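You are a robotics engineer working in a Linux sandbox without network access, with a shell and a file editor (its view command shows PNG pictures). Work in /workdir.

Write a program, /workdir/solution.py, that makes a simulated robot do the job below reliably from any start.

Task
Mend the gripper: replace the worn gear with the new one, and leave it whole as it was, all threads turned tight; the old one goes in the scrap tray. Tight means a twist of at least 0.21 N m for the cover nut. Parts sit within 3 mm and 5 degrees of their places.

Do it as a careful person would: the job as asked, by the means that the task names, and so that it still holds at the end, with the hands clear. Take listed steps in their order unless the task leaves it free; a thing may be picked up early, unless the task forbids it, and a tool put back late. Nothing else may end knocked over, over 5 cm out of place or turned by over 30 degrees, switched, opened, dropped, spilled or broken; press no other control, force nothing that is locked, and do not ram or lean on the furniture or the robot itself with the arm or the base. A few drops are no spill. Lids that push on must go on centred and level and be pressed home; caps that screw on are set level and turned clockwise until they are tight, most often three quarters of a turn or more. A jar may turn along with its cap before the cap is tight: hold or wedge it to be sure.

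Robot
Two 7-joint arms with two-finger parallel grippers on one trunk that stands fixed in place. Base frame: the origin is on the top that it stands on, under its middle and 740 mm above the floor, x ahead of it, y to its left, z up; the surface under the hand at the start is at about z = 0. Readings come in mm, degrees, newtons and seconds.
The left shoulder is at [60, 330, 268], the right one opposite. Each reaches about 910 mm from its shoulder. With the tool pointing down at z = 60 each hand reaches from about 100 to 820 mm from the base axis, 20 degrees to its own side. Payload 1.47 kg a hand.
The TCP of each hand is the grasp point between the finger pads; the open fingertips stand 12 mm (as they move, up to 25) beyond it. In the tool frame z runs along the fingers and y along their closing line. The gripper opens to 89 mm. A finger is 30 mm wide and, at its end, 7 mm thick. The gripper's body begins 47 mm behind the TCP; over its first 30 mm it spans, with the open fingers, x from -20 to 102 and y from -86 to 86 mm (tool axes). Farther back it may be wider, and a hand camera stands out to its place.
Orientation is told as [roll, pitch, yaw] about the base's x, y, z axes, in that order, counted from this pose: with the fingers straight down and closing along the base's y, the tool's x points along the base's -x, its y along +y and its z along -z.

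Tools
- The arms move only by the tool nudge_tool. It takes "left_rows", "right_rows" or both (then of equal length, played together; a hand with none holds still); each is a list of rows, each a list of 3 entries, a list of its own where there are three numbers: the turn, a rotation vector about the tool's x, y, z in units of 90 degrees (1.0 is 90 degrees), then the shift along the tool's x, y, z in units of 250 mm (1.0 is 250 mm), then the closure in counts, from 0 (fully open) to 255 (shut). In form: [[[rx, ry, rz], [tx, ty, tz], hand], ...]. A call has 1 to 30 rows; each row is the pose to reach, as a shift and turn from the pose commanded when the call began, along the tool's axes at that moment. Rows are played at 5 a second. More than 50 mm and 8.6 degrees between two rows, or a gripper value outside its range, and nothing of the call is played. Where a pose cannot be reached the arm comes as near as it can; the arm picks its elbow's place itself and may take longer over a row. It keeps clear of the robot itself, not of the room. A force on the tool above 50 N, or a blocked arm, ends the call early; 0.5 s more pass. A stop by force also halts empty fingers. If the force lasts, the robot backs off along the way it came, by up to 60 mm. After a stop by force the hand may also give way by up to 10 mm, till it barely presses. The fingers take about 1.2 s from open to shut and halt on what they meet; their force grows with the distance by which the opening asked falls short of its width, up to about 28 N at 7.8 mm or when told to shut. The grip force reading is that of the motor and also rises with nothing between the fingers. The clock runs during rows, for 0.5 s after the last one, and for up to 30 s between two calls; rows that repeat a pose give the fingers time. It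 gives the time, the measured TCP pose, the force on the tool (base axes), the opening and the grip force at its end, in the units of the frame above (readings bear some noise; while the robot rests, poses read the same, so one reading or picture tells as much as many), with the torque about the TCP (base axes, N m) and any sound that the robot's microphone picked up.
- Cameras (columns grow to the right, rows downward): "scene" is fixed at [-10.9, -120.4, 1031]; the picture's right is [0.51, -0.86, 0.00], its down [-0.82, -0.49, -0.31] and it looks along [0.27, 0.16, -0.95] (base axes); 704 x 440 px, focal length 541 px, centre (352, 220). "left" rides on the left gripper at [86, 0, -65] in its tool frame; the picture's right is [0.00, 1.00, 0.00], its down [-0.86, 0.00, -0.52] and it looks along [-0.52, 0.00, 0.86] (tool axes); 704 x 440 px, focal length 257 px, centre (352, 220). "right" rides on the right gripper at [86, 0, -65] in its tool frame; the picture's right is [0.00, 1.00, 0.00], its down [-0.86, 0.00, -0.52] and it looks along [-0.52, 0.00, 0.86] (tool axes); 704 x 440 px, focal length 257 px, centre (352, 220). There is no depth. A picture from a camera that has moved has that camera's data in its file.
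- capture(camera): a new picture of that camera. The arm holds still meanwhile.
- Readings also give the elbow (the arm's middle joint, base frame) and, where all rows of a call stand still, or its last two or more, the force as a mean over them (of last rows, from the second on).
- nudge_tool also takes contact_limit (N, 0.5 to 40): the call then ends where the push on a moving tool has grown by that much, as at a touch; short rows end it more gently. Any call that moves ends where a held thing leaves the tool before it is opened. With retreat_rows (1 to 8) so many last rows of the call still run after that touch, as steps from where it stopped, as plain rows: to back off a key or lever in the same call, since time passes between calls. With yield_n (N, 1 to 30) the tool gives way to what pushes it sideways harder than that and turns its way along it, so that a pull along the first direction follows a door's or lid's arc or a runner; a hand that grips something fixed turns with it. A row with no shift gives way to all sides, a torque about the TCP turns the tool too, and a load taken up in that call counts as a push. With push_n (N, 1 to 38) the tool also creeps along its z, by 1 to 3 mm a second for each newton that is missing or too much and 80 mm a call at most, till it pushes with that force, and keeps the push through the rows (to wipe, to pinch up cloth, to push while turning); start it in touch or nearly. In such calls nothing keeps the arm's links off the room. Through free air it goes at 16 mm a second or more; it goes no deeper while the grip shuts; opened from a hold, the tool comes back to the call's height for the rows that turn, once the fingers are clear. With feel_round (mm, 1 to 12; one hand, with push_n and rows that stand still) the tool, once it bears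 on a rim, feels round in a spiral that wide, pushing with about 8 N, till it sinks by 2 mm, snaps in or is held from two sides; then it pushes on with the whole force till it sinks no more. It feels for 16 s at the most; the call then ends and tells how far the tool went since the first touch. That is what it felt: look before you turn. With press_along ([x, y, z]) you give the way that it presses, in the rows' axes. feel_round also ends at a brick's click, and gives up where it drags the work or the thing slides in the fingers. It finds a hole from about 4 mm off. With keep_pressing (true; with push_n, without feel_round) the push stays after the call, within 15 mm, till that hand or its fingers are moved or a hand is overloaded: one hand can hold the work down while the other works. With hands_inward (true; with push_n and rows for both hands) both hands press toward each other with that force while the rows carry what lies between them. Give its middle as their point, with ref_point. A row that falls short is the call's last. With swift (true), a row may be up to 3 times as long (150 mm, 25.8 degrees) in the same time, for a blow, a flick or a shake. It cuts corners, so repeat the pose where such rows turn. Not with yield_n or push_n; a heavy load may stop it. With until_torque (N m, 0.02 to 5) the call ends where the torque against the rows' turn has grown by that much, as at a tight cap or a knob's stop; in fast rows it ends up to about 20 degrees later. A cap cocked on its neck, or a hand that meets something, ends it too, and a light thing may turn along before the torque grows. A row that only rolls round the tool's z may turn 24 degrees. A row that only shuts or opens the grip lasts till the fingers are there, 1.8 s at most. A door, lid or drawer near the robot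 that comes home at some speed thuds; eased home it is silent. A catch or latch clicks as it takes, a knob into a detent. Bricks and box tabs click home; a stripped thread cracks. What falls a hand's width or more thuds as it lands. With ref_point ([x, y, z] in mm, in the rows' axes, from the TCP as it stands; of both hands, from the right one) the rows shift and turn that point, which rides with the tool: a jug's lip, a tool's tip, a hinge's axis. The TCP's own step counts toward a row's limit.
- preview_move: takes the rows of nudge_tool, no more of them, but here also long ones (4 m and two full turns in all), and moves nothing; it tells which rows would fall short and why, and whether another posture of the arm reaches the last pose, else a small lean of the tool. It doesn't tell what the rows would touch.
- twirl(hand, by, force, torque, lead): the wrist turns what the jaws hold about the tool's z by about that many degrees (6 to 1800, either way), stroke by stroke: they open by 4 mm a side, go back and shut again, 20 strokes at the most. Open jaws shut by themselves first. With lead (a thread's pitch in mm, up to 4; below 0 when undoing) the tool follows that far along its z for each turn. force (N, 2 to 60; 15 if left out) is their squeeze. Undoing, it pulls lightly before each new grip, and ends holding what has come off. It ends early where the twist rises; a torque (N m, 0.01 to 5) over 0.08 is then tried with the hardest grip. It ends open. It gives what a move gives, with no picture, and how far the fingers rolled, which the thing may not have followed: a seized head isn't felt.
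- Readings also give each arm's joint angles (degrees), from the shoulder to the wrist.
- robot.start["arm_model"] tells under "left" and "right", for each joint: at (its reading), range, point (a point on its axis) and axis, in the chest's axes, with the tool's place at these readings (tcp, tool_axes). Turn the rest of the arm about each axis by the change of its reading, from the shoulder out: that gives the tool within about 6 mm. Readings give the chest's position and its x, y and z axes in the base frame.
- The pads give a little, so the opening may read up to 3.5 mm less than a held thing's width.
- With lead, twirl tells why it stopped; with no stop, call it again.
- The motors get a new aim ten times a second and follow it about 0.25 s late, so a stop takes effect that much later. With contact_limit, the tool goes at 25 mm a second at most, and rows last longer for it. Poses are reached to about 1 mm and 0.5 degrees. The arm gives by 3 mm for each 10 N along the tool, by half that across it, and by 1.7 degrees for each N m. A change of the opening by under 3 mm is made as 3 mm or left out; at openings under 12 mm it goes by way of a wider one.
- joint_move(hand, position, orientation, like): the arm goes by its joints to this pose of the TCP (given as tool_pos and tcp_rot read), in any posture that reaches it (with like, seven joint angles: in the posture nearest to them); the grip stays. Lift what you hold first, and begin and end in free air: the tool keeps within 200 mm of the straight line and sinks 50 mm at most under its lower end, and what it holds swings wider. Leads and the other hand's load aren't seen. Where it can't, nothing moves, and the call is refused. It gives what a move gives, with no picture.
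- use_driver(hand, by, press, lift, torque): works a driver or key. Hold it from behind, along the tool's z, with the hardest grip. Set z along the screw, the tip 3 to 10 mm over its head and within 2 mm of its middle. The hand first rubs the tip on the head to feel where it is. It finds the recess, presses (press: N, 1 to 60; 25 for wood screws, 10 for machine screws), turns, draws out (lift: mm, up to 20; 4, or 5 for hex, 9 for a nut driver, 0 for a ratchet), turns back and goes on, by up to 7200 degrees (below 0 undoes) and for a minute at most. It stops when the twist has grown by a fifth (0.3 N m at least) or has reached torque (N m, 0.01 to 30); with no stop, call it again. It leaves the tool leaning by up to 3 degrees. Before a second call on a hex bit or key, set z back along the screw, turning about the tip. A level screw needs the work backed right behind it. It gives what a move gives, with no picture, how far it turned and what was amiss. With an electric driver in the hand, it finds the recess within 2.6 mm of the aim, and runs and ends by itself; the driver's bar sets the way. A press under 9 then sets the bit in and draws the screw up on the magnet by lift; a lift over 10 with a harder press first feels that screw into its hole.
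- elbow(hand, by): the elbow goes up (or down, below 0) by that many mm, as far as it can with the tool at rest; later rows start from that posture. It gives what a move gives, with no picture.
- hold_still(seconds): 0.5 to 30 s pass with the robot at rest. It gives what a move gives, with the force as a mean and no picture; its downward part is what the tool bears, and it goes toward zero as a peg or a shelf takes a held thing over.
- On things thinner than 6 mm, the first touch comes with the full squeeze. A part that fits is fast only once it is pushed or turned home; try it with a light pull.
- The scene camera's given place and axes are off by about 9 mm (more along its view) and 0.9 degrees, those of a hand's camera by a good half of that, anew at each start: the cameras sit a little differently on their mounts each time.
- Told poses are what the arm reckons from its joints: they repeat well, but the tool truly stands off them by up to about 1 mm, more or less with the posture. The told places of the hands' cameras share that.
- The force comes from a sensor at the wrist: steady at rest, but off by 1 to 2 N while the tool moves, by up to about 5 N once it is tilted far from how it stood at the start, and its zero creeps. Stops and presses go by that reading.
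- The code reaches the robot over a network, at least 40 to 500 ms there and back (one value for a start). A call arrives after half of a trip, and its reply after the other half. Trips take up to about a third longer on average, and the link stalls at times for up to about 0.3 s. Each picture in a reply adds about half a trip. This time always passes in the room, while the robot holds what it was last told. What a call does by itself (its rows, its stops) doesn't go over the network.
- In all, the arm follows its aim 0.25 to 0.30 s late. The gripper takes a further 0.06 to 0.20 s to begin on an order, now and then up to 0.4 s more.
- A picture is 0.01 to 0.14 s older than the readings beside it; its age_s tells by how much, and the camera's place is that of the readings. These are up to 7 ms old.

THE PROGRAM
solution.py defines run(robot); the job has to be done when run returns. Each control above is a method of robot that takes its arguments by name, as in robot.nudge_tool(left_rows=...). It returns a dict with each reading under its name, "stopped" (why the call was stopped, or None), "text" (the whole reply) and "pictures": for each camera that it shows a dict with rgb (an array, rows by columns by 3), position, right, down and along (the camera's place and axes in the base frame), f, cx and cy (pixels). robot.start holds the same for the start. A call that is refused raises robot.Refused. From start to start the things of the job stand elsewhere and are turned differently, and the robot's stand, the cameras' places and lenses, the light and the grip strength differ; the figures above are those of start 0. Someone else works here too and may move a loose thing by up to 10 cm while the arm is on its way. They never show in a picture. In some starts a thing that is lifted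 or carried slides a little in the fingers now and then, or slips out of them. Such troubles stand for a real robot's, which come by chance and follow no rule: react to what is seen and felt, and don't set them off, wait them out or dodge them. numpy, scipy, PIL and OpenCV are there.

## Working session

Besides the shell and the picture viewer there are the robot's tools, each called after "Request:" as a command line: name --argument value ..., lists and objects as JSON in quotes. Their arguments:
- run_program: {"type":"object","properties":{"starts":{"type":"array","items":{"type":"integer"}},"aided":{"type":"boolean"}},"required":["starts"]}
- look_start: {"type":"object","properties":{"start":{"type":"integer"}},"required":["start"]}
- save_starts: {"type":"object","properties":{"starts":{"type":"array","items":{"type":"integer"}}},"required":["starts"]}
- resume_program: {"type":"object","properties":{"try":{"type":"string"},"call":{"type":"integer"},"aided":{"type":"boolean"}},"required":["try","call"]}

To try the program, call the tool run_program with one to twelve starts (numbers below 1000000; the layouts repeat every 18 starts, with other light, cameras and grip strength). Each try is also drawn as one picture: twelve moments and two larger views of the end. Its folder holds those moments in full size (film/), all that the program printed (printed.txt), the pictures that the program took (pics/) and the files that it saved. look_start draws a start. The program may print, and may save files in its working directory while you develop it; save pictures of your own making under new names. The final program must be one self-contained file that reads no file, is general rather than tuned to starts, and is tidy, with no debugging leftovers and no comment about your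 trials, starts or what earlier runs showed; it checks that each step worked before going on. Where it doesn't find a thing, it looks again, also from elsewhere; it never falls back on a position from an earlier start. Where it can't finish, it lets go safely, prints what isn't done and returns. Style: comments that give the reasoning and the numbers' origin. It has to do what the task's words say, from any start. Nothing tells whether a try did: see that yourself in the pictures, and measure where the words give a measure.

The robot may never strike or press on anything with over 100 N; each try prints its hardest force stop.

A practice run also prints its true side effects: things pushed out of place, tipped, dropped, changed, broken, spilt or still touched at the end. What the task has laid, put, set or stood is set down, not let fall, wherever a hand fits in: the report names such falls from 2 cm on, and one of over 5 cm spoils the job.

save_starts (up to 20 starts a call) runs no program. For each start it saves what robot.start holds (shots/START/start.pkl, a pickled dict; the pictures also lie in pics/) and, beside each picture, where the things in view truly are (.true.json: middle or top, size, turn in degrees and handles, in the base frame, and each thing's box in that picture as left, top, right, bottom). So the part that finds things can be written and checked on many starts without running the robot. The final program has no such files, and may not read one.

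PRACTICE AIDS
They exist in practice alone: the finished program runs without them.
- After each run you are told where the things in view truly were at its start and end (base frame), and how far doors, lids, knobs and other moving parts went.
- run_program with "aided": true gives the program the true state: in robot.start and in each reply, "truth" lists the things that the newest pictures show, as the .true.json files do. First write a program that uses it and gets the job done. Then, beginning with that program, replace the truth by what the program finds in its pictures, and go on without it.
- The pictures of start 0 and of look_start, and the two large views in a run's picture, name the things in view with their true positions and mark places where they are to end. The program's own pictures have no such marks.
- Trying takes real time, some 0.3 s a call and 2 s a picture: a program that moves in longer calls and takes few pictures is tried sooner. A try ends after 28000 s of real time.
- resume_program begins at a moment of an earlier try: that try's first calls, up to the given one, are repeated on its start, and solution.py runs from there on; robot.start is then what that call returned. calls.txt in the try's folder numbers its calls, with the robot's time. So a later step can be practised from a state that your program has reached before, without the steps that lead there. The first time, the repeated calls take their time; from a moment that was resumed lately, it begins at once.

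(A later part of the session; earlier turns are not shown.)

```bash
cd /workdir; cat dev/p2_vision.py
```

```text
# ---------------------------------------------------------------------------- wire models

# What sets an edge's inner side off from its outer side, as weights of red, green, blue.
ANY, TEAL, YELLOW, RED = (0, 0, 0), (-1, 0, 1), (1, 0, -1), (1, -1, 0)


def ring(radius, count=24, middle=(0, 0)):
    """A shape is an array of points on its rim, each with the outward direction."""
    angles = np.arange(count) * 2 * np.pi / count
    outward = np.c_[np.cos(angles), np.sin(angles)]
    return np.c_[middle + radius * outward, outward]


def polygon(corners, spacing):
    """The shape with these corners, given counter-clockwise."""
    rows = []
    for a, b in zip(np.array(corners, float), np.roll(corners, -1, axis=0)):
        length = np.linalg.norm(b - a)
        count = max(1, round(length / spacing))
        rows += [[*(a + (b - a) * (k + 0.5) / count), (b - a)[1] / length, (a - b)[0] / length]
                 for k in range(count)]
    return np.array(rows)


def rectangle(x0, x1, y0, y1, spacing=6.0):
    return polygon([(x0, y0), (x1, y0), (x1, y1), (x0, y1)], spacing)


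def toothed_wheel():
    """Twelve teeth of module 2.5, one of them along x."""
    flank = [(11.7, 2.0), (14.8, 1.8), (17.4, 0.7)]
    tooth = [(r, -half) for r, half in flank] + flank[::-1]
    return polygon([rot_z(30 * k)[:2, :2] @ point for k in range(12) for point in tooth], 3.0)


def outline(shape, z, colour=ANY, facing=0):
    """Edge samples: point, outward direction, colour, and whether the wall under the edge
    must face the camera (1), face away (-1) or may do either."""
    n = len(shape)
    return np.c_[shape[:, :2], np.full(n, z), shape[:, 2:], np.zeros(n),
                 np.tile(colour, (n, 1)), np.full(n, facing)]


def silhouette(shape, foot, top, colour):
    """A slab ends at its foot on the camera's side and at its top on the far side."""
    return np.vstack([outline(shape, foot, colour, 1), outline(shape, top, colour, -1)])


class Model:
    """Edges to fit, and boxes (low corner, high corner) that may hide them. A part that can
    tumble also has its body as discs (radius, foot, top), the widest first, and the tilts
    at which that body comes to rest on a table."""

    def __init__(self, edges, boxes=(), discs=(), rests=()):
        self.edges = np.vstack(edges)
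        self.boxes = np.array(boxes, float).reshape(-1, 2, 3)
        self.discs, self.rests = discs, rests

    def joined(self, other, offset):
        edges = other.edges + np.r_[offset, np.zeros(7)]
        return Model([self.edges, edges], [*self.boxes, *(other.boxes + offset)])


# The parts' walls mirror what is near them, so only the edges of their top faces are used.
NUT = Model([outline(ring(13.8, 32), 15.8, YELLOW), outline(ring(3.6, 8), 16)],
            discs=[(13.8, 5, 16), (7.5, 0, 5)], rests=(0, 41, 90, 180))
COVER = Model([outline(rectangle(-38, 38, -73, 73), 5, TEAL), outline(ring(18), 21)],
              [[(-17, -17, 5), (17, 17, 20)]])
GEAR = Model([outline(toothed_wheel(), 10), outline(ring(9), 22), outline(ring(4.5, 12), 22)],
             [[(-8.5, -8.5, 10), (8.5, 8.5, 21)]], discs=[(16.8, 0, 10), (9, 10, 22)], rests=(0, 90, 122, 180))
TRAY = Model([outline(rectangle(-50.4, 50.4, -65.4, 65.4), 30, RED)])

# The fixture's frame has its origin on the table under the gear's pin, x towards the motor
# and y along the two studs.
GEAR_SEAT, PIN_TOP = 39.0, 59.0
COVER_SEAT, NUT_SEAT, THREAD_START, STUD_TOP = 50.0, 55.0, 61.0, 71.0
STUDS = (-62.0, 62.0)
FIXTURE_EXTENT = np.array([(-106, -90), (100, 90)])
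FIXTURE_TOP = 76.0
PLATE = Model([silhouette(rectangle(-95, 100, -90, 90), 0, 8, YELLOW)],
              [[(-39, -74, 8), (39, 74, 54)],           # housing
               [(38, -36, 8), (78, 36, 74)],            # motor
               [(76, -42, 8), (90, 42, 78)],            # its bracket
               [(-106, -56, 8), (-38, 56, 55)]])        # jaws and their rail
# The jaws stand here when a gear with a tooth along x meshes with both racks.
JAWS = (-44.0, 44.0)
JAW = Model([outline(rectangle(-104, -56, -5.8, 5.8, 3.0), 56.2)])
PITCH_RADIUS = 15.0
WHOLE = PLATE.joined(COVER, (0, 0, COVER_SEAT))
for stud, jaw in zip(STUDS, JAWS):
    WHOLE = WHOLE.joined(NUT, (0, stud, NUT_SEAT)).joined(JAW, (0, jaw, 0))


# ---------------------------------------------------------------------------- pictures

# Top views share one grid: rows run along the base's x, columns along its y.
GRID_CORNER, GRID_STEP, GRID_SHAPE = np.array([-100.0, -900.0]), 2.0, (520, 900)
GRID = GRID_CORNER + GRID_STEP * np.dstack(np.indices(GRID_SHAPE))


def cell_of(place):
    index = np.round((np.asarray(place)[..., :2] - GRID_CORNER) / GRID_STEP).astype(int)
    index = np.clip(index, 0, np.array(GRID_SHAPE) - 1)
    return index[..., 0], index[..., 1]


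def tidied(mask, operation, cells):
    return cv2.morphologyEx(np.uint8(mask), operation, np.ones((cells, cells), np.uint8)) > 0


def depth_within(mask):
    """For each grid cell, how far it lies within the mask; below 0 outside it."""
    inside, outside = (cv2.distanceTransform(np.uint8(side), cv2.DIST_L2, 5) for side in (mask, ~mask))
    return (inside - outside) * GRID_STEP


# Colours are told by two tints, log(green / red) and log(green / blue), less those of the
# table. That takes out shadows and the camera's colour cast. Measured: table within 0.06
# (its glare down to -0.15, -0.07), grey (-0.24, -0.08), teal (0.85, -0.22),
# brass (-0.4, 0.5), brown (-0.7, 0.3), red (-1.4, 0).
COLOURS = {
    "table": lambda a, b: (a > -0.16) & (a < 0.14) & (abs(b) < 0.11),
    "grey": lambda a, b: (a < -0.17) & (a > -0.36) & (b < 0.03) & (b > -0.2),
    "teal": lambda a, b: (a > 0.25) & (b < -0.08),
    "brass": lambda a, b: (a < -0.2) & (a > -1.0) & (b > 0.1),
    "red": lambda a, b: (a < -0.85) & (b < 0.3),
}


def hidden(eye, points, boxes):
    """Which of the points the boxes hide from the eye."""
    rays = (points - eye)[:, None, None] + 1e-9
    cuts = (boxes - eye)[None] / rays
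    enter, leave = cuts.min(axis=2).max(axis=2), cuts.max(axis=2).min(axis=2)
    return ((enter < leave) & (enter < 0.995) & (leave > 0)).any(axis=1)


def finger_boxes(opening):
    """Pads, their holders and the links, in the tool's frame, with a millimetre to spare."""
    tip, half = tip_reach(opening), opening / 2
    one = [[(-16, half - 0.5, tip - 25), (16, half + 10, tip + 1)],
           [(-18, half - 0.5, tip - 45), (18, half + 16, tip - 20)],
           [(-20, min(half, 35) - 1, -70), (20, 90, tip - 38)]]
    return np.concatenate([one, np.multiply(one, (1, -1, 1))])


class Shot:
    """A picture of a hand's camera, with the tool's pose at that time."""

    def __init__(self, hand):
        picture = hand.robot.capture(camera=hand.side)["pictures"][hand.side]
        self.hand, self.p, self.R, self.opening = hand, hand.p, hand.R, hand.opening
        self.f = picture["f"]
        self.centre = np.array([picture["cx"], picture["cy"]]) - 0.5    # pixel 0 is centred on 0.5
        self.rgb = cv2.GaussianBlur(np.float32(picture["rgb"]), (0, 0), 0.6)
        self.screens = [(self.p, self.R, finger_boxes(self.opening))]

    def camera(self, mount=None):
        """Its place and its axes (right, down, along) in the base frame."""
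        mount = self.hand.mount if mount is None else mount
        return (self.p + self.R @ (self.hand.camera_place + mount[:3]),
                self.R @ self.hand.camera_axes @ from_rotvec(mount[3:]))

    def project(self, points, mount=None):
        eye, axes = self.camera(mount)
        rays = (points - eye) @ axes
        return self.centre + self.f * rays[..., :2] / np.maximum(rays[..., 2:], 1.0)

    def sample(self, image, points):
        """What an image in this picture's pixels shows at a square of points."""
        return cv2.remap(image, np.float32(np.clip(self.project(points), -9, 9999)), None, cv2.INTER_LINEAR)

    def mask(self, colour, z):
        """Where that colour lies on the grid, if it lies at height z."""
        log = np.log(cv2.GaussianBlur(self.rgb, (0, 0), 0.8) + 6)
        a, b = log[..., 1] - log[..., 0], log[..., 1] - log[..., 2]
        lit = self.rgb.max(axis=2) > 22             # darker pixels are mostly grain
        if self.hand.table_tint is None:
            green = lit & (a > 0.12) & (a < 0.45) & (b > 0) & (b < 0.3)
            self.hand.table_tint = np.median(a[green]), np.median(b[green])
        found = lit & COLOURS[colour](a - self.hand.table_tint[0], b - self.hand.table_tint[1])
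        return self.sample(np.uint8(found), np.dstack([GRID, np.full(GRID_SHAPE, z)])) > 0

    def blobs(self, colour, z, size, slack=0.25):
        """Level poses of the patches of that colour and about that size (width, length)."""
        mask = np.uint8(tidied(self.mask(colour, z), cv2.MORPH_CLOSE, 3))
        poses = []
        for contour in cv2.findContours(mask, cv2.RETR_EXTERNAL, cv2.CHAIN_APPROX_SIMPLE)[0]:
            corners = GRID_CORNER + GRID_STEP * cv2.boxPoints(cv2.minAreaRect(contour))[:, ::-1]
            sides = sorted(np.diff(corners[:3], axis=0), key=np.linalg.norm)
            if np.all(abs(np.linalg.norm(sides, axis=1) - size) < 5 + slack * np.array(size)):
                poses.append(level_pose(corners.mean(axis=0), 0, bearing(sides[0])))
        return poses

    def circles(self, points, radius):
        """For a level square of points a millimetre apart: how well the edges follow a circle
        round each, up to 1. Directions are squared, so that either side may be the darker."""
        slopes = np.gradient(np.log(self.sample(self.rgb, points) + 20), axis=(0, 1))
        edges = ((slopes[0] + 1j * slopes[1]) ** 2).sum(axis=2)
        span = np.arange(-int(radius) - 2, radius + 2)
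        offsets = span[:, None] + 1j * span
        rim = np.exp(-(abs(offsets) - radius) ** 2 - 2j * np.angle(offsets))
        return fftconvolve(edges / (abs(edges) + 0.05 ** 2), rim / abs(rim).sum(), "same").real

    def trace(self, model, pose, mount=None):
        """The model's edges in view: their samples, pixels and outward directions there."""
        axes, eye = axes_of(pose), self.camera(mount)[0]
        edges = model.edges
        points, outward = edges[:, :3] @ axes.T + pose[:3], edges[:, 3:6] @ axes.T
        pixels = self.project(points, mount)
        along = self.project(points + 0.1 * np.cross(axes[:, 2], outward), mount) - pixels
        across = along[:, ::-1] * (1, -1) / (np.linalg.norm(along, axis=1)[:, None] + 1e-9)
        across *= np.sign(((self.project(points + 0.1 * outward, mount) - pixels) * across).sum(axis=1))[:, None]
        # The gripper's body fills the picture's lowest 25 rows.
        seen = np.all((pixels > 4) & (pixels < 2 * self.centre - (4, 25)), axis=1)
        seen &= edges[:, 9] * ((eye - points) * outward).sum(axis=1) >= 0
        for place, frame, boxes in [(pose[:3], axes, model.boxes), *self.screens]:
            seen &= ~hidden((eye - place) @ frame, (points - place) @ frame, boxes)
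        return edges[seen], pixels[seen], across[seen]

    def contrast(self, edges, pixels, across, offsets):
        """The step in colour over one pixel at these offsets across each edge, relative to
        the brightness there, so that edges in the hand's shadow count too."""
        def colours(shift):
            spots = pixels[:, None] + (offsets[:, None] + shift) * across[:, None]
            sideways = across[:, None, ::-1] * (0.7, -0.7)
            return sum(cv2.remap(self.rgb, np.float32(spots + k * sideways), None, cv2.INTER_CUBIC,
                                 borderMode=cv2.BORDER_REPLICATE) for k in (-1, 0, 1)) / 3
        inner, outer = colours(-0.5), colours(0.5)
        weights = edges[:, None, 6:9]
        step = np.where(weights.any(axis=2), ((inner - outer) * weights).sum(axis=2),
                        np.linalg.norm(inner - outer, axis=2))
        return step / (inner.mean(axis=(1, 2)) + 20)[:, None]

    def match(self, model, pose, mount, reach):
        """For each edge sample in view, the strongest edge within reach (pixels).
        Gives the samples that have one, its pixel and direction, and the number in view."""
        edges, pixels, across = self.trace(model, pose, mount)
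        if not len(edges):
            return edges, pixels, across, 0
        offsets = np.arange(-reach - 0.5, reach + 0.6, 0.5)
        score = self.contrast(edges, pixels, across, offsets)
        best, rows = score[:, 1:-1].argmax(axis=1) + 1, np.arange(len(edges))
        before, peak, after = (score[rows, best + k] for k in (-1, 0, 1))
        good = (peak >= before) & (peak >= after) & (peak > 0.05)       # grain stays under 0.04
        offset = offsets[best] + 0.25 * (before - after) / np.minimum(before - 2 * peak + after, -1e-9)
        return edges[good], (pixels + offset[:, None] * across)[good], across[good], len(edges)


def fit(shots, model, pose, spread, reaches=(3, 2, 1.5), mount_spread=np.zeros(6)):
    """Moves the model onto the pictures' edges, looking for them within ever smaller reaches.
    The spreads say how far the pose and the camera's mount may be off; 0 holds a value fast.
    Gives the pose, the mount and the share of the edges in view that lie within 0.7 pixels."""
    first, spread = np.r_[pose, shots[0].hand.mount], np.r_[spread, mount_spread]
    free = np.flatnonzero(spread)
    values = first.copy()

    def misses(values):
        axes = axes_of(values)
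        return np.concatenate([
            ((shot.project(edges[:, :3] @ axes.T + values[:3], values[6:]) - pixels) * across).sum(axis=1)
            for shot, (edges, pixels, across, _) in zip(shots, matches)])

    for reach in reaches:
        matches = [shot.match(model, values[:6], values[6:], reach) for shot in shots]
        miss = misses(values)
        slopes = np.stack([(misses(values + 1e-3 * np.eye(12)[i]) - miss) / 1e-3 for i in free], axis=1)
        # The edges' errors are not independent; together they weigh like errors of one pixel.
        stiffness, step = spread[free] ** -2.0, np.zeros(len(free))
        for scale in np.geomspace(reach / 2, max(0.3, reach / 12), 6):
            weights = 1 / (1 + ((miss + slopes @ step) / scale) ** 2)       # stray edges fade out
            step = -np.linalg.solve(slopes.T @ (weights[:, None] * slopes) + np.diag(stiffness),
                                    slopes.T @ (weights * miss) + stiffness * (values - first)[free])
        values[free] += step
    in_view = sum(match[3] for match in matches)
    return values[:6], values[6:], np.sum(abs(misses(values)) < 0.7) / max(in_view, 20)


def best_of(shots, model, poses):
    """The pose whose edges show the most contrast: a start for a fit among look-alike edges."""
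    def strength(shot, pose):
        edges, pixels, across = shot.trace(model, pose)
        return np.minimum(shot.contrast(edges, pixels, across, np.zeros(1)), 0.3).mean() if len(edges) else 0
    return max(poses, key=lambda pose: sum(strength(shot, pose) for shot in shots))


def fit_top(shots, part, twins):
    """The pose of a fallen part that lies about upright, on whatever it has landed; or None.
    Its model is fitted where the pictures agree best on a circle like its round top."""
    top = part.model.edges[:, 2].max()
    z, x, y = np.mgrid[top:top + FIXTURE_TOP:2.5, -100:101, -100:101]
    points = np.stack([part.pose[0] + x, part.pose[1] + y, z], axis=-1)
    votes = np.array([sum(shot.circles(level, part.width / 2) for shot in shots) for level in points])
    turns = [np.r_[0, 0, 0, tilts, yaw] for tilts in itertools.product(range(-40, 41, 10), repeat=2)
             for yaw in range(0, part.period or 1, 6) if math.hypot(*tilts) < 45]
    best, most = None, 0.55
    for _ in range(6):
        middle = points.reshape(-1, 3)[votes.argmax()]
        votes[np.linalg.norm(points - middle, axis=-1) < 15] = 0
        poses = [np.r_[middle - top * axes_of(turn)[:, 2], turn[3:]] for turn in turns]
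        pose, _, support = fit(shots, part.model, best_of(shots, part.model, poses),
                               (4, 4, 4, 10, 10, 8 if part.period else 0), (5, 3, 2, 1.5, 1.5))
        if support > most and all(np.linalg.norm(pose[:3] - twin[:3]) > 12 for twin in twins):
            best, most = pose, support
    # An overturned nut shows the same circle, but lower: it seems sunk into the table.
    return best if best is not None and best[2] > -2.5 else None


def fit_body(shots, part, allowed):
    """The pose of a part that lies on the table, on the allowed cells, in any way; or None.
    It is the pose whose body covers most of the part's colour and least of the table's."""
    level = 10.0
    gains = [np.float32(shot.mask(part.colour, level) & allowed) - shot.mask("table", level) for shot in shots]
    row, column = np.unravel_index(cv2.blur(sum(gains), (11, 11))[25:-25, 25:-25].argmax(), np.array(GRID_SHAPE) - 50)
    windows = [gain[row:row + 51, column:column + 51] for gain in gains]
    body = np.array([[(*point[:2], z) for point in ring(radius) for z in ends] for radius, *ends in part.model.discs])
    best, most = None, 0.6 * len(shots) * math.pi * (part.radius / GRID_STEP) ** 2
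    for tilt, heading in itertools.product(part.model.rests, range(0, 360, 10)):
        pose = np.r_[GRID[row + 25, column + 25], 0, rot_z(heading)[:2, 1] * tilt, 0]
        points = body @ axes_of(pose).T
        pose[:3] -= (*points[0].mean(axis=0)[:2], points[..., 2].min())
        score = 0
        for shot, window in zip(shots, windows):
            eye = shot.camera()[0]
            rays = pose[:3] + points - eye
            shadows = (eye + rays * (level - eye[2]) / rays[..., 2:])[..., :2] - GRID[row + 5, column + 5]
            stencil = np.zeros((164, 164), np.float32)      # 41 cells, drawn four times as fine
            for shadow in shadows:
                cv2.fillConvexPoly(stencil, cv2.convexHull(np.int32(shadow[:, ::-1] / GRID_STEP * 4 + 2)), 1)
            score += cv2.matchTemplate(window, cv2.resize(stencil, (41, 41), interpolation=cv2.INTER_AREA), cv2.TM_CCORR)
        if score.max() > most:
            pose[:2] += GRID_STEP * (np.array(np.unravel_index(score.argmax(), score.shape)) - 5)
            best, most = pose, score.max()
    return best
```

```bash
cd /workdir; cat dev/p3_hand.py
```

```text
# ---------------------------------------------------------------------------- the arms

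# Level reach from the shoulder with the tool upright, from the arm's model with a margin.
# Each degree of lean takes the wrist 4.3 mm outward, and so both limits inward.
NEAR, FAR, GAIN_BY_LEAN, MOST_LEAN = 235.0, 670.0, 4.3, 32.0
ROLL_RANGE = 140.0                      # of the last joint's 175; the elbow's drift takes the rest
TOOL_LENGTH = 210.0                     # from the wrist's middle to the TCP
SHUT = 255


class Hand:
    """One arm, moved in base coordinates."""

    def __init__(self, robot, side):
        self.robot, self.side = robot, side
        self.sign = 1 if side == "left" else -1
        start = robot.start
        self.shoulder = (np.array(start["chest position"]) + np.array(start["chest axes"]).T
                         @ start["arm_model"][side]["point"][0])
        self.closure, self.held = 0, None
        self.read(start)
        self.aim_p, self.aim_R = self.p, self.R
        picture = start["pictures"][side]
        self.camera_place = self.R.T @ (picture["position"] - self.p)
        told_axes = np.c_[picture["right"], picture["down"], picture["along"]]
        self.camera_axes = Rotation.from_matrix(self.R.T @ told_axes).as_matrix()
        self.mount = np.zeros(6)        # the camera's true shift and turn from that told place
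        self.table_tint = None

    def read(self, reply):
        """Takes a reply's readings. Gives why its call stopped, or None."""
        self.p = np.array(reply[self.side + "_tool_pos"], float)
        angles = reply[self.side + "_tcp_rot"]
        self.R = Rotation.from_euler("xyz", angles, degrees=True).as_matrix() @ DOWN
        self.yaw, self.lean = float(angles[2]), math.hypot(*angles[:2])
        self.opening = float(reply[self.side + "_gripper_width"])
        self.roll = float(reply[self.side + "_joint angles"][6])
        self.elbow = np.array(reply[self.side + "_elbow"], float)
        return reply.get("stopped")

    def reaches(self, place, lean=0.0):
        """Also for an array of places. Near the other shoulder the arm would have to duck."""
        own, other = (np.linalg.norm(place[..., :2] - self.shoulder[:2] * (1, k), axis=-1) for k in (1, -1))
        wrist = own + GAIN_BY_LEAN * lean
        return (wrist > NEAR - 1) & (wrist < FAR) & (other > 210)

    def lean_for(self, place):
        return float(np.clip((NEAR - apart(place, self.shoulder)) / GAIN_BY_LEAN, 0, MOST_LEAN))

    def drawn_in(self, place, z, near=0.0):
        """Over that place at height z, or as near to it as the arm's length allows there."""
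        far = math.sqrt(FAR ** 2 - (z + TOOL_LENGTH - self.shoulder[2]) ** 2)
        distance = apart(place, self.shoulder)
        return at_height(self.shoulder + (place[:3] - self.shoulder) * np.clip(distance, near, far) / distance, z)

    def facing(self, place):
        """The yaw with the camera beyond the place: the last joint is then in mid range,
        and a lean takes the wrist straight away from the shoulder."""
        return bearing(place[:2] - self.shoulder[:2]) + 180

    def turn_to(self, place, yaw):
        """The turn to that yaw which suits the last joint, and that joint's angle after it."""
        swing = wrap(self.facing(place) - self.facing(self.p))
        roll = wrap(self.roll + self.sign * (yaw - self.yaw - swing))
        return self.sign * (roll - self.roll) + swing, roll

    def play(self, poses, **options):
        """One call through these poses. Gives why it stopped, or None."""
        rows = [[(to_rotvec(self.aim_R.T @ R) / 90).tolist(), (self.aim_R.T @ (p - self.aim_p) / 250).tolist(),
                 self.closure] for p, R in poses]
        stopped = self.read(self.robot.nudge_tool(**{self.side + "_rows": rows}, **options))
        # Rows count from the commanded pose, which is never told. The measured one is off it
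        # by half a millimetre of stick and slip, so only a part of a small error is believed.
        place, axes = poses[-1]
        trust = 1.0 if stopped or np.linalg.norm(self.p - place) > 1.5 else 0.35
        self.aim_p = place + trust * (self.p - place)
        self.aim_R = axes @ from_rotvec(trust * to_rotvec(axes.T @ self.R))
        if self.held and self.opening < self.held.width / 3:
            raise Dropped()
        return stopped

    def follow(self, places, yaw=None, lean=None, step=35.0, **options):
        """Along straight lines through the places, by step a row, taking up the yaw and the
        lean (about the fingers' closing line) on the way. Gives why it stopped, or None."""
        first_yaw = bearing(self.aim_R[:, 1]) - 90
        turn = 0.0 if yaw is None else self.turn_to(places[-1], yaw)[0] + wrap(self.yaw - first_yaw)
        tilt = to_rotvec(tool_axes(first_yaw).T @ self.aim_R)
        change = np.zeros(3) if lean is None else (0, -lean, 0) - tilt
        corners = np.array([self.aim_p, *places], float)
        lengths = np.r_[0, np.cumsum(np.linalg.norm(np.diff(corners, axis=0), axis=1) + 1e-6)]
        # A row may turn by 8.6 degrees at the most.
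        count = math.ceil(max(lengths[-1] / step, (abs(turn) + np.linalg.norm(change)) / 7))
        poses = [(np.array([np.interp(share * lengths[-1], lengths, axis) for axis in corners.T]),
                  tool_axes(first_yaw + share * turn) @ from_rotvec(tilt + share * change))
                 for share in np.arange(1, count + 1) / count]
        for first in range(0, count, 24):               # 24 rows stay under half a turn
            chunk = poses[first:first + 24]
            stopped = self.play(chunk + chunk[-1:], **options)      # the arm lags by over a row
            if stopped:
                return stopped
            place, axes = chunk[-1]
            if np.linalg.norm(place - self.p) > 10 or np.linalg.norm(to_rotvec(axes.T @ self.R)) > 1.5:
                return "the arm fell short"
        return None

    def shift(self, rise, **options):
        """Straight up or down. Gives why it stopped, or None."""
        return self.follow([self.aim_p + rise * UP], **options)

    def use(self, control, **arguments):
        """Calls a control that moves the arm by itself."""
        reply = control(hand=self.side, **arguments)
        self.read(reply)
        self.aim_p, self.aim_R = self.p, self.R
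        return reply

    def go(self, places, yaw=None, lean=None, step=35.0):
        """A move through free air; if it is stopped, one more try at a creeping pace."""
        if self.follow(places, yaw, lean, step):
            rest = [at_height(self.p, max(self.p[2], *(p[2] for p in places))), *places[-2:]]
            stopped = self.follow(rest, yaw, lean, 5.0, contact_limit=15)
            if stopped:
                raise GiveUp(f"the {self.side} arm's way is not free ({stopped})")

    def travel(self, place, yaw=None, lean=0.0):
        """Up, across and down, so that the hand crosses at the greater of the two heights."""
        top = max(self.p[2], place[2])
        if top > self.p[2] + 3:
            self.go([self.drawn_in(self.p, top)])
        self.go([self.drawn_in(place, top), place], yaw, lean)
        if self.elbow[2] < self.shoulder[2] + 100:      # sagging further, it could sweep the table
            self.use(self.robot.elbow, by=200)

    def stay(self, **options):
        return self.play([(self.aim_p, self.aim_R)] * 2, **options)

    def open(self, opening):
        self.held, self.closure = None, round(SHUT * (1 - opening / FULL_OPENING))
        self.stay()

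    def shut(self):
        self.closure = SHUT
        self.stay()

    def twirl(self, **arguments):
        """Gives why it stopped (an empty text for no stop) and how far the fingers rolled."""
        self.held = None
        reply = self.use(self.robot.twirl, **arguments)
        stopped = reply["stopped"] or ""
        self.closure = SHUT if "still held" in stopped else round(SHUT * (1 - self.opening / FULL_OPENING))
        return stopped, abs(float(reply["fingers rolled"]))
```

```bash
cd /workdir; sed -n 1,390p dev/p4_job.py
```

```text
# ---------------------------------------------------------------------------- the things

HIGH = 380.0                    # TCP height well above the leaflet, the tallest thing (265)
LOOK_UP = 115.0                 # TCP above a part's foot for a close look; clears the fixture too
CARRY_LOW = 38.0                # a carried part's foot clears the tray's rim (30) ...
CARRY_HIGH = FIXTURE_TOP + 8    # ... and the fixture only where it has to
TRAY_FLOOR = 4.0
TIGHT = 0.26                    # N m: the 0.21 asked for, and the wrist sensor's error
THREAD_PITCH = 1.0
THREAD_TURN = 360 * (THREAD_START - NUT_SEAT) / THREAD_PITCH
HAND_RADIUS = 95.0              # the gripper's body spans 86 mm to either side
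POST_CLEARANCE = 160.0          # nearer to the trunk's post than this x, the forearm would meet it
ATTEMPTS = 6


class Thing:
    """Something loose, with the pose where it was last seen or put.
    It looks the same after a turn by `period`; None stands for any turn."""

    def __init__(self, name, colour, size, height, model, period):
        self.name, self.colour, self.size, self.height = name, colour, np.array(size), height
        self.model, self.period = model, period
        self.oblong = size[0] != size[1]
        self.radius = math.hypot(*size) / 2 if self.oblong else size[0] / 2
        self.pose = None

    def distance(self, places):
        """Level distance from its outline; 0 within it."""
        local = (places[..., :2] - self.pose[:2]) @ rot_z(self.pose[5])[:2, :2]
        if self.oblong:
            return np.linalg.norm(np.maximum(abs(local) - self.size / 2, 0), axis=-1)
        return np.maximum(np.linalg.norm(local, axis=-1) - self.radius, 0)


class Part(Thing):
    """Gripped by something round, `width` across, with the fingertips `tip` above its foot.
    In the gripper it sits at `y` and height `seat`, on a pin or studs that end at `entry`."""

    def __init__(self, name, colour, size, height, model, period, width, tip, y, seat, entry):
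        super().__init__(name, colour, size, height, model, period)
        self.width, self.grip_height = width, tip + tip_reach(width)
        self.y, self.seat, self.entry = y, seat, entry
        self.in_hand = None             # its place and axes in the tool's frame


def make_gear(name, colour):
    return Part(name, colour, (35, 35), 8, GEAR, 30, width=18, tip=12, y=0, seat=GEAR_SEAT, entry=PIN_TOP)


def make_nut(name, stud):
    return Part(name, "brass", (28, 28), 12, NUT, None, width=27.5, tip=3.5, y=stud, seat=NUT_SEAT, entry=STUD_TOP)


class Job:
    def __init__(self, robot):
        self.hands = [Hand(robot, "left"), Hand(robot, "right")]
        self.main = self.helper = self.fixture = None
        self.table = np.zeros(GRID_SHAPE, bool)         # where bare table has been seen
        self.tray = Thing("scrap tray", "red", (100, 130), 22, TRAY, 180)
        self.cover = Part("cover", "teal", (76, 146), 5, COVER, 180,
                          width=36, tip=7.5, y=0, seat=COVER_SEAT, entry=STUD_TOP)
        self.worn, self.new = make_gear("worn gear", "brass"), make_gear("new gear", "grey")
        self.nuts = [make_nut("first nut", STUDS[0]), make_nut("second nut", STUDS[1])]
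        self.things = [self.tray, self.cover, self.worn, self.new, *self.nuts]
        self.obstructed = []                            # places and yaws where fingers met something

    # ------------------------------------------------------------------------ places

    def on_fixture(self, y, z, turn=0.0):
        return level_pose(self.fixture[:3] + rot_z(self.fixture[5]) @ (0, y, 0), self.fixture[2] + z,
                          self.fixture[5] + turn)

    def home(self, part):
        return self.on_fixture(part.y, part.seat)

    def from_fixture(self, places):
        """Level distance from the fixture's outline; 0 within it."""
        local = (np.asarray(places)[..., :2] - self.fixture[:2]) @ rot_z(self.fixture[5])[:2, :2]
        return np.linalg.norm(local - np.clip(local, *FIXTURE_EXTENT), axis=-1)

    def room(self, but):
        """For each grid cell, the distance to anything but bare table and that one thing."""
        free = self.table.copy()
        if but.pose is not None:
            free |= but.distance(GRID) < 25             # what it hides, seen aslant
        others = [thing.distance(GRID) for thing in self.things if thing is not but and thing.pose is not None]
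        return np.min([depth_within(tidied(free, cv2.MORPH_CLOSE, 5)), self.from_fixture(GRID), *others], axis=0)

    def headroom(self):
        """For each grid cell, the distance to what may be tall, like the leaflet: any large
        patch that is neither bare table nor one of the job's things."""
        known = [self.from_fixture(GRID), *(thing.distance(GRID) for thing in self.things if thing.pose is not None)]
        low = tidied(self.table, cv2.MORPH_OPEN, 7) | (np.min(known, axis=0) < 25)
        return depth_within(tidied(low, cv2.MORPH_CLOSE, 15))

    def free_spot(self, part, hand, lean=0.0, wanted=50.0):
        """A pose on bare table, near to the fixture, with room for the part and the open
        fingers; if it can be had, as much room as wanted."""
        def distance(place):
            return np.linalg.norm(GRID - place[:2], axis=2)

        def lack(values, wanted):
            return 5 * np.maximum(wanted - values, 0)
        room, headroom = self.room(part), self.headroom()
        usable = hand.reaches(GRID, lean) & (depth_within(self.main.reaches(GRID)) > 15)
        usable &= (GRID[..., 0] > POST_CLEARANCE) & (headroom > HAND_RADIUS)
        cost = distance(self.home(part)) + distance(hand.p) + lack(GRID[..., 0], POST_CLEARANCE + 25)
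        cost += lack(headroom, HAND_RADIUS + 35) + lack(distance(self.rest_spot(self.helper)), 260)
        # An oblong part counts as two discs, one round each of its ends. The open fingers need
        # 45 mm unless the hand is free to choose its yaw, which a leaning one is not.
        needed = max(12 + (part.size[0] / math.sqrt(2) if part.oblong else part.radius), 45 if lean else 0)
        yaws = self.fixture[5] + np.array([0, 90]) if part.oblong and not lean else [self.held_pose(hand)[5]]
        options = []
        for yaw in yaws:
            end = rot_z(yaw)[:2, 1] * (part.size[1] - part.size[0]) / 2
            space = np.minimum(room[cell_of(GRID + end)], room[cell_of(GRID - end)])
            costs = np.where(usable & (space > needed), cost + 3 * lack(space, wanted), np.inf)
            options.append((costs.min(), level_pose(GRID.reshape(-1, 2)[costs.argmin()], 0, yaw)))
        least, pose = min(options, key=lambda option: option[0])
        if least == np.inf:
            raise GiveUp(f"there is no room to lay down the {part.name}")
        return pose

    def route(self, hand, spot, lean):
        """Places from the held part to that spot, round a corner if that keeps it over bare
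        table: whatever falls there stays upright and harms nothing."""
        start, end = self.held_pose(hand)[:2], spot[:2]
        room, headroom = self.room(hand.held), self.headroom()

        def cost(line):
            cells = cell_of(line)
            barred = ~hand.reaches(line, np.linspace(hand.lean, lean, len(line)))
            barred |= (headroom[cells] < HAND_RADIUS) | (line[:, 0] < POST_CLEARANCE)
            weights = 1 + 10 * (room[cells] < hand.held.radius + 5) + 100 * barred
            return np.linalg.norm(np.diff(line, axis=0), axis=1) @ weights[1:]
        offsets = np.linspace(-0.5, 0.5, 11) * apart(start, end)
        corners = [(start + end) / 2 + offset for offset in itertools.product(offsets, offsets)]
        return min((np.vstack([np.linspace(start, corner, 30), np.linspace(corner, end, 30)]) for corner in corners),
                   key=cost)

    def rest_spot(self, hand):
        """High up and far from the fixture, but well within the table: walls stand at its edges."""
        contours = cv2.findContours(np.uint8(self.table), cv2.RETR_EXTERNAL, cv2.CHAIN_APPROX_SIMPLE)[0]
        edge = np.float32(GRID_CORNER + GRID_STEP * cv2.convexHull(max(contours, key=cv2.contourArea))[..., ::-1])

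        def merit(spot):
            inside = cv2.pointPolygonTest(edge, (spot[0], spot[1]), True)
            return apart(spot, self.fixture) - 5 * max(0, 150 - inside)
        return max((at_height(hand.shoulder + rot_z(angle) @ (290, 0, 0), HIGH) for angle in range(-40, 41, 5)),
                   key=merit)

    def rest(self, hand):
        spot = self.rest_spot(hand)
        hand.travel(spot, hand.facing(spot) - hand.sign * 130)      # the camera on the robot's side

    def roomiest(self, hand, thing, place, yaws):
        """Of these yaws at that place, the one with room for the open fingers and for the
        gripper's body, which is felt for at the corners of its outline."""
        room, headroom = self.room(thing), self.headroom()
        probes = np.array([(0, 30), (0, -30), (102, 30), (102, -30), (0, 86), (0, -86), (-45, 0)])

        def merit(yaw):
            spots = place[:2] + probes @ tool_axes(yaw)[:2, :2].T
            fingers = min(room[cell_of(spots[:2])].min(), 15)
            body = min(headroom[cell_of(spots[2:])].min(), 20) + min(self.from_fixture(spots[2:]).min(), 15) / 2
            met = sum(apart(place, where) < 10 and abs(wrap(yaw - tried, 180)) < 25 for where, tried in self.obstructed)
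            return 4 * fingers + 2 * body - abs(wrap(yaw - hand.facing(place))) / 10 - 60 * met
        return max(yaws, key=merit)

    def stance(self, hand, thing):
        """Yaw and lean for gripping a thing where it lies."""
        facing, lean = hand.facing(thing.pose), hand.lean_for(thing.pose)
        if lean > 0 or thing is self.tray:
            return facing, lean
        turns = np.arange(-120, 121, 15)
        if thing.oblong:                # the wrist must also reach the yaw that puts it back
            turns = wrap(thing.pose[5] - self.fixture[5]) / 2 + np.arange(-45, 46, 15)
        return self.roomiest(hand, thing, thing.pose, facing + turns), 0.0

    # ------------------------------------------------------------------------ looking

    def look(self, hand):
        shot = Shot(hand)
        self.table |= shot.mask("table", 0)
        return shot

    def survey(self):
        """Finds the fixture, the tray and the new gear from high up, and shares out the work."""
        # Both hands start near these spots, from which they see the table's whole width.
        for x, y, turn in ((260, 190, 135), (260, 190, 45), (300, 260, -45)):
            for hand in self.hands:
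                spot = np.array([x, hand.sign * y, HIGH])
                hand.travel(spot, hand.facing(spot) - hand.sign * turn)
            shots = [self.look(hand) for hand in self.hands]
            if self.fixture is None:
                self.fixture = self.spot_fixture(shots)
            for thing, shot in itertools.product((self.tray, self.new), shots):
                if thing.pose is None:
                    thing.pose = self.spot(shot, thing)
            if all(pose is not None for pose in (self.fixture, self.tray.pose, self.new.pose)):
                break
        else:
            raise GiveUp("the gripper, the tray or the new gear is not to be seen")

        def margin(hand):
            distances = [apart(self.home(nut), hand.shoulder) for nut in self.nuts]
            return min(min(distances) - NEAR, FAR - max(distances), FAR - apart(self.tray.pose, hand.shoulder))
        self.helper, self.main = sorted(self.hands, key=margin)
        if margin(self.main) < 0:
            raise GiveUp("neither arm reaches both the gripper and the tray")
        self.rest(self.helper)
        self.fixture = self.calibrate(self.main, WHOLE, ((0, 220, -120), (-62, 125, -110), (62, 125, -30),
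                                                         (-90, 150, 30), (62, 150, 110), (0, 125, 70)))
        for part in (self.cover, self.worn, *self.nuts):
            part.pose = self.home(part)

    def spot_fixture(self, shots):
        """The leaflet shows it too, but only the real one fits the model at its true size."""
        fits = [fit([shot], WHOLE, pose + (0, 0, 0, 0, 0, turn), (15, 15, 10, 2, 2, 6), (14, 8, 4, 2, 1.5))
                for shot in shots for pose in shot.blobs("teal", COVER_SEAT + 5, self.cover.size)
                for turn in (0, 180)]
        pose, _, support = max(fits, key=lambda result: result[2], default=(None, None, 0))
        return level_pose(pose, 0, pose[5]) if support > 0.6 else None

    def calibrate(self, hand, model, views):
        """Turning the hand over the fixture moves the camera's error round, but not the
        fixture: so one fit to all the views (y, height, turn) gives both. Gives the fixture's pose."""
        shots = []
        for y, z, turn in views:
            place = self.on_fixture(y, z)[:3]
            hand.travel(place, hand.facing(place) + hand.sign * turn)
            shots.append(self.look(hand))
        # The told camera places are off by about 5 mm and half a degree.
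        pose, hand.mount, support = fit(shots, model, self.fixture, (10, 10, 0.5, 0, 0, 3),
                                        (24, 16, 8, 4, 2, 1.5, 1.5), (6, 6, 6, 1, 1, 1))
        if support < 0.5:
            raise GiveUp(f"the {hand.side} camera's pictures do not fit the gripper")
        return pose

    def measure(self, shot, thing, pose, slack=3.0):
        """The pose of a thing that stands level within slack of that pose, and the fit's support."""
        reaches = (3 + 2 * slack, 4, 2, 1.5)
        if thing.model is GEAR:         # one tooth looks like the next: try all phases first
            shifts, reaches = np.arange(-slack, slack + 1, 1.5), (2, 1.5, 1.5)
            pose = best_of([shot], GEAR, [pose + (x, y, 0, 0, 0, turn) for x, y, turn
                                          in itertools.product(shifts, shifts, range(-15, 15, 5))])
        pose, _, support = fit([shot], thing.model, pose, (5, 5, 0, 0, 0, 8 if thing.period else 0), reaches)
        return pose, support

    def spot(self, shot, thing):
        """The thing's pose on the table, from that picture; None if it is not there."""
        others = [other for other in self.things if other is not thing and other.pose is not None]
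        poses = [pose for pose in shot.blobs(thing.colour, thing.height, thing.size)
                 if all(apart(pose, other.pose) > 15 for other in others if other.colour == thing.colour)
                 and min(apart(pose, hand.shoulder) for hand in self.hands) < FAR]
        if thing.pose is not None:
            poses.sort(key=lambda pose: apart(pose, thing.pose))
        for pose in poses:
            pose, support = self.measure(shot, thing, pose)
            if support > (0.4 if thing is self.tray else 0.55):     # the tray's corners are rounded
                if thing.oblong and thing.pose is not None:         # keep track of which end is which
                    pose[5] = thing.pose[5] + wrap(pose[5] - thing.pose[5], 180)
                return pose
        return None

    def find(self, hand, thing):
        """Looks at a thing from close by till it is where the hand expects it, since others
        move things. Gives False if it has got out of this hand's reach."""
        height = CARRY_LOW + hand.held.grip_height if hand.held else LOOK_UP
        wider_views = [(120, 0), (120, 100), (220, -100)]       # rise and turn
        misses = 0
        for _ in range(10):
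            if not hand.reaches(thing.pose, hand.lean_for(thing.pose)):
                return False
            if misses:
                rise, turn = wider_views[misses - 1]
                place = hand.drawn_in(thing.pose, height + rise, NEAR)
                hand.travel(place, hand.facing(place) + turn)
            else:
                hand.travel(at_height(thing.pose, height), *self.stance(hand, thing))
            pose = self.spot(self.look(hand), thing)
            if pose is None:
                misses += 1
                if misses > len(wider_views):
                    if thing is self.tray:
                        break
                    self.salvage(hand, thing)       # it may have toppled
                    misses = 0
                continue
            settled = misses == 0 and apart(pose, thing.pose) < 15
            thing.pose, misses = pose, 0
            if settled:
                return True
        raise GiveUp(f"the {thing.name} is not to be found")

    def hunt(self, hand, part):
        """The pose of a part that has fallen near its last one. Its height and tilt are not
        known, so it takes three pictures; a second round from higher up sees farther."""
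        twins = [twin.pose for twin in self.things
                 if twin is not part and twin.model is part.model and twin.pose is not None]
        for z in (170, 290):
            place, shots = hand.drawn_in(part.pose, z, NEAR), []
            for turn in (-70, 0, 70):
                hand.travel(place, hand.facing(place) + turn)
                shots.append(Shot(hand))
            pose = fit_top(shots, part, twins)
            if pose is None and part.model.discs:
                near, *others = (np.linalg.norm(GRID - pose[:2], axis=2) for pose in (part.pose, *twins))
                pose = fit_body(shots, part, (near < z) & (np.min([self.from_fixture(GRID) + 20, *others], axis=0) > 22))
            if pose is not None:
                if part.oblong:         # keep track of which end is which
                    pose[5] = part.pose[5] + wrap(pose[5] - part.pose[5], 180)
                return pose
        raise GiveUp(f"the {part.name} is not to be found")

    def held_pose(self, hand):
        place, axes = hand.held.in_hand
        return pose_of(hand.p + hand.R @ place, hand.R @ axes)

    def note_grip(self, hand, part, pose):
        hand.held, part.pose = part, None
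        part.in_hand = hand.R.T @ (pose[:3] - hand.p), hand.R.T @ axes_of(pose)

    def sits_in_hand(self, shot):
        """Whether the picture shows the held part where it was gripped, to about 2 mm."""
        part, pose = shot.hand.held, self.held_pose(shot.hand)
        seen, _, support = fit([shot], part.model, pose, (3, 3, 2, 3, 3, 5 if part.period else 0), (6, 3, 2, 1.5))
        if part.oblong:                 # its round hub may turn in the fingers; the long edges tell by how much
            pose[5] = seen[5]
            self.note_grip(shot.hand, part, pose)
        edges, pixels, _ = shot.trace(part.model, pose)
        moved = shot.project(edges[:, :3] @ axes_of(seen).T + seen[:3]) - pixels
        return support > 0.42 and np.sqrt((moved ** 2).sum(axis=1).mean()) < 4.5

    def sits_home(self, part):
        """Whether a look from above shows the part in its place, rather than stuck higher up.
        The pin or the studs fix it sideways, so one picture tells its height."""
        hand, home = self.main, self.home(part)
        hand.travel(at_height(home, part.seat + LOOK_UP - 20), hand.facing(home))
        shot, fits = Shot(hand), []
        for rise in (0, 5, 10):
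            pose = best_of([shot], part.model, [home + (0, 0, rise, 0, 0, turn)
                                                for turn in (range(-15, 15, 5) if part.model is GEAR else [0])])
            fits.append(fit([shot], part.model, pose, (0.5, 0.5, 3, 0, 0, 3 if part.period else 0), (4, 2, 1.5)))
        pose, _, support = max(fits, key=lambda result: result[2])
        return support > 0.4 and np.linalg.norm(pose[:3] - home[:3]) < 2.5

    # ------------------------------------------------------------------------ handling

    def reach_for(self, hand, part, yaw, lean=0.0):
        """Brings the open fingers round the part. Gives False if they meet something."""
        # If tool or part is aslant, a finger's lower corner drops by half its width times the sine.
        tip = part.grip_height - tip_reach(part.width) + 13 * math.sin(math.radians(lean + tilt_of(part.pose)))
        place = part.pose[:3] + tip * axes_of(part.pose)[:, 2] - tip_reach(part.width) * tool_axes(yaw, lean)[:, 2]
        hand.open(part.width + 20)
        hand.go([place + 30 * UP], yaw, lean, step=20)
        if hand.follow([place], yaw, lean, step=5, contact_limit=8):
            self.obstructed.append((part.pose, yaw))
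            return False
        return True

    def grip(self, hand, part, yaw, lean=0.0):
        """Gives whether the fingers hold the part."""
        if self.reach_for(hand, part, yaw, lean):
            hand.shut()
            if -4 < hand.opening - part.width < 2:      # the pads give by up to 3.5 mm
                centred = part.pose[:3] - hand.R[:, 1] * ((part.pose[:3] - hand.p) @ hand.R[:, 1])
                self.note_grip(hand, part, np.r_[centred, part.pose[3:]])
                return True
        self.let_go(hand, part)
        return False

    def let_go(self, hand, part):
        hand.open(part.width + 20)
        hand.go([at_height(hand.p, max(LOOK_UP, hand.p[2] + 45))], step=20)

    def pick(self, part):
        """The main hand takes a part from the table, upright. What it cannot reach so is
        first laid within its reach."""
        for _ in range(ATTEMPTS):
            if not (self.main.reaches(part.pose) and self.find(self.main, part) and self.main.reaches(part.pose)):
                self.bring_near(part)
            elif self.grip(self.main, part, self.main.yaw):
                return
        raise GiveUp(f"the {part.name} cannot be gripped")

    def bring_near(self, part):
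        hand = self.main if apart(part.pose, self.main.shoulder) < NEAR else self.helper
        if hand is self.helper:
```

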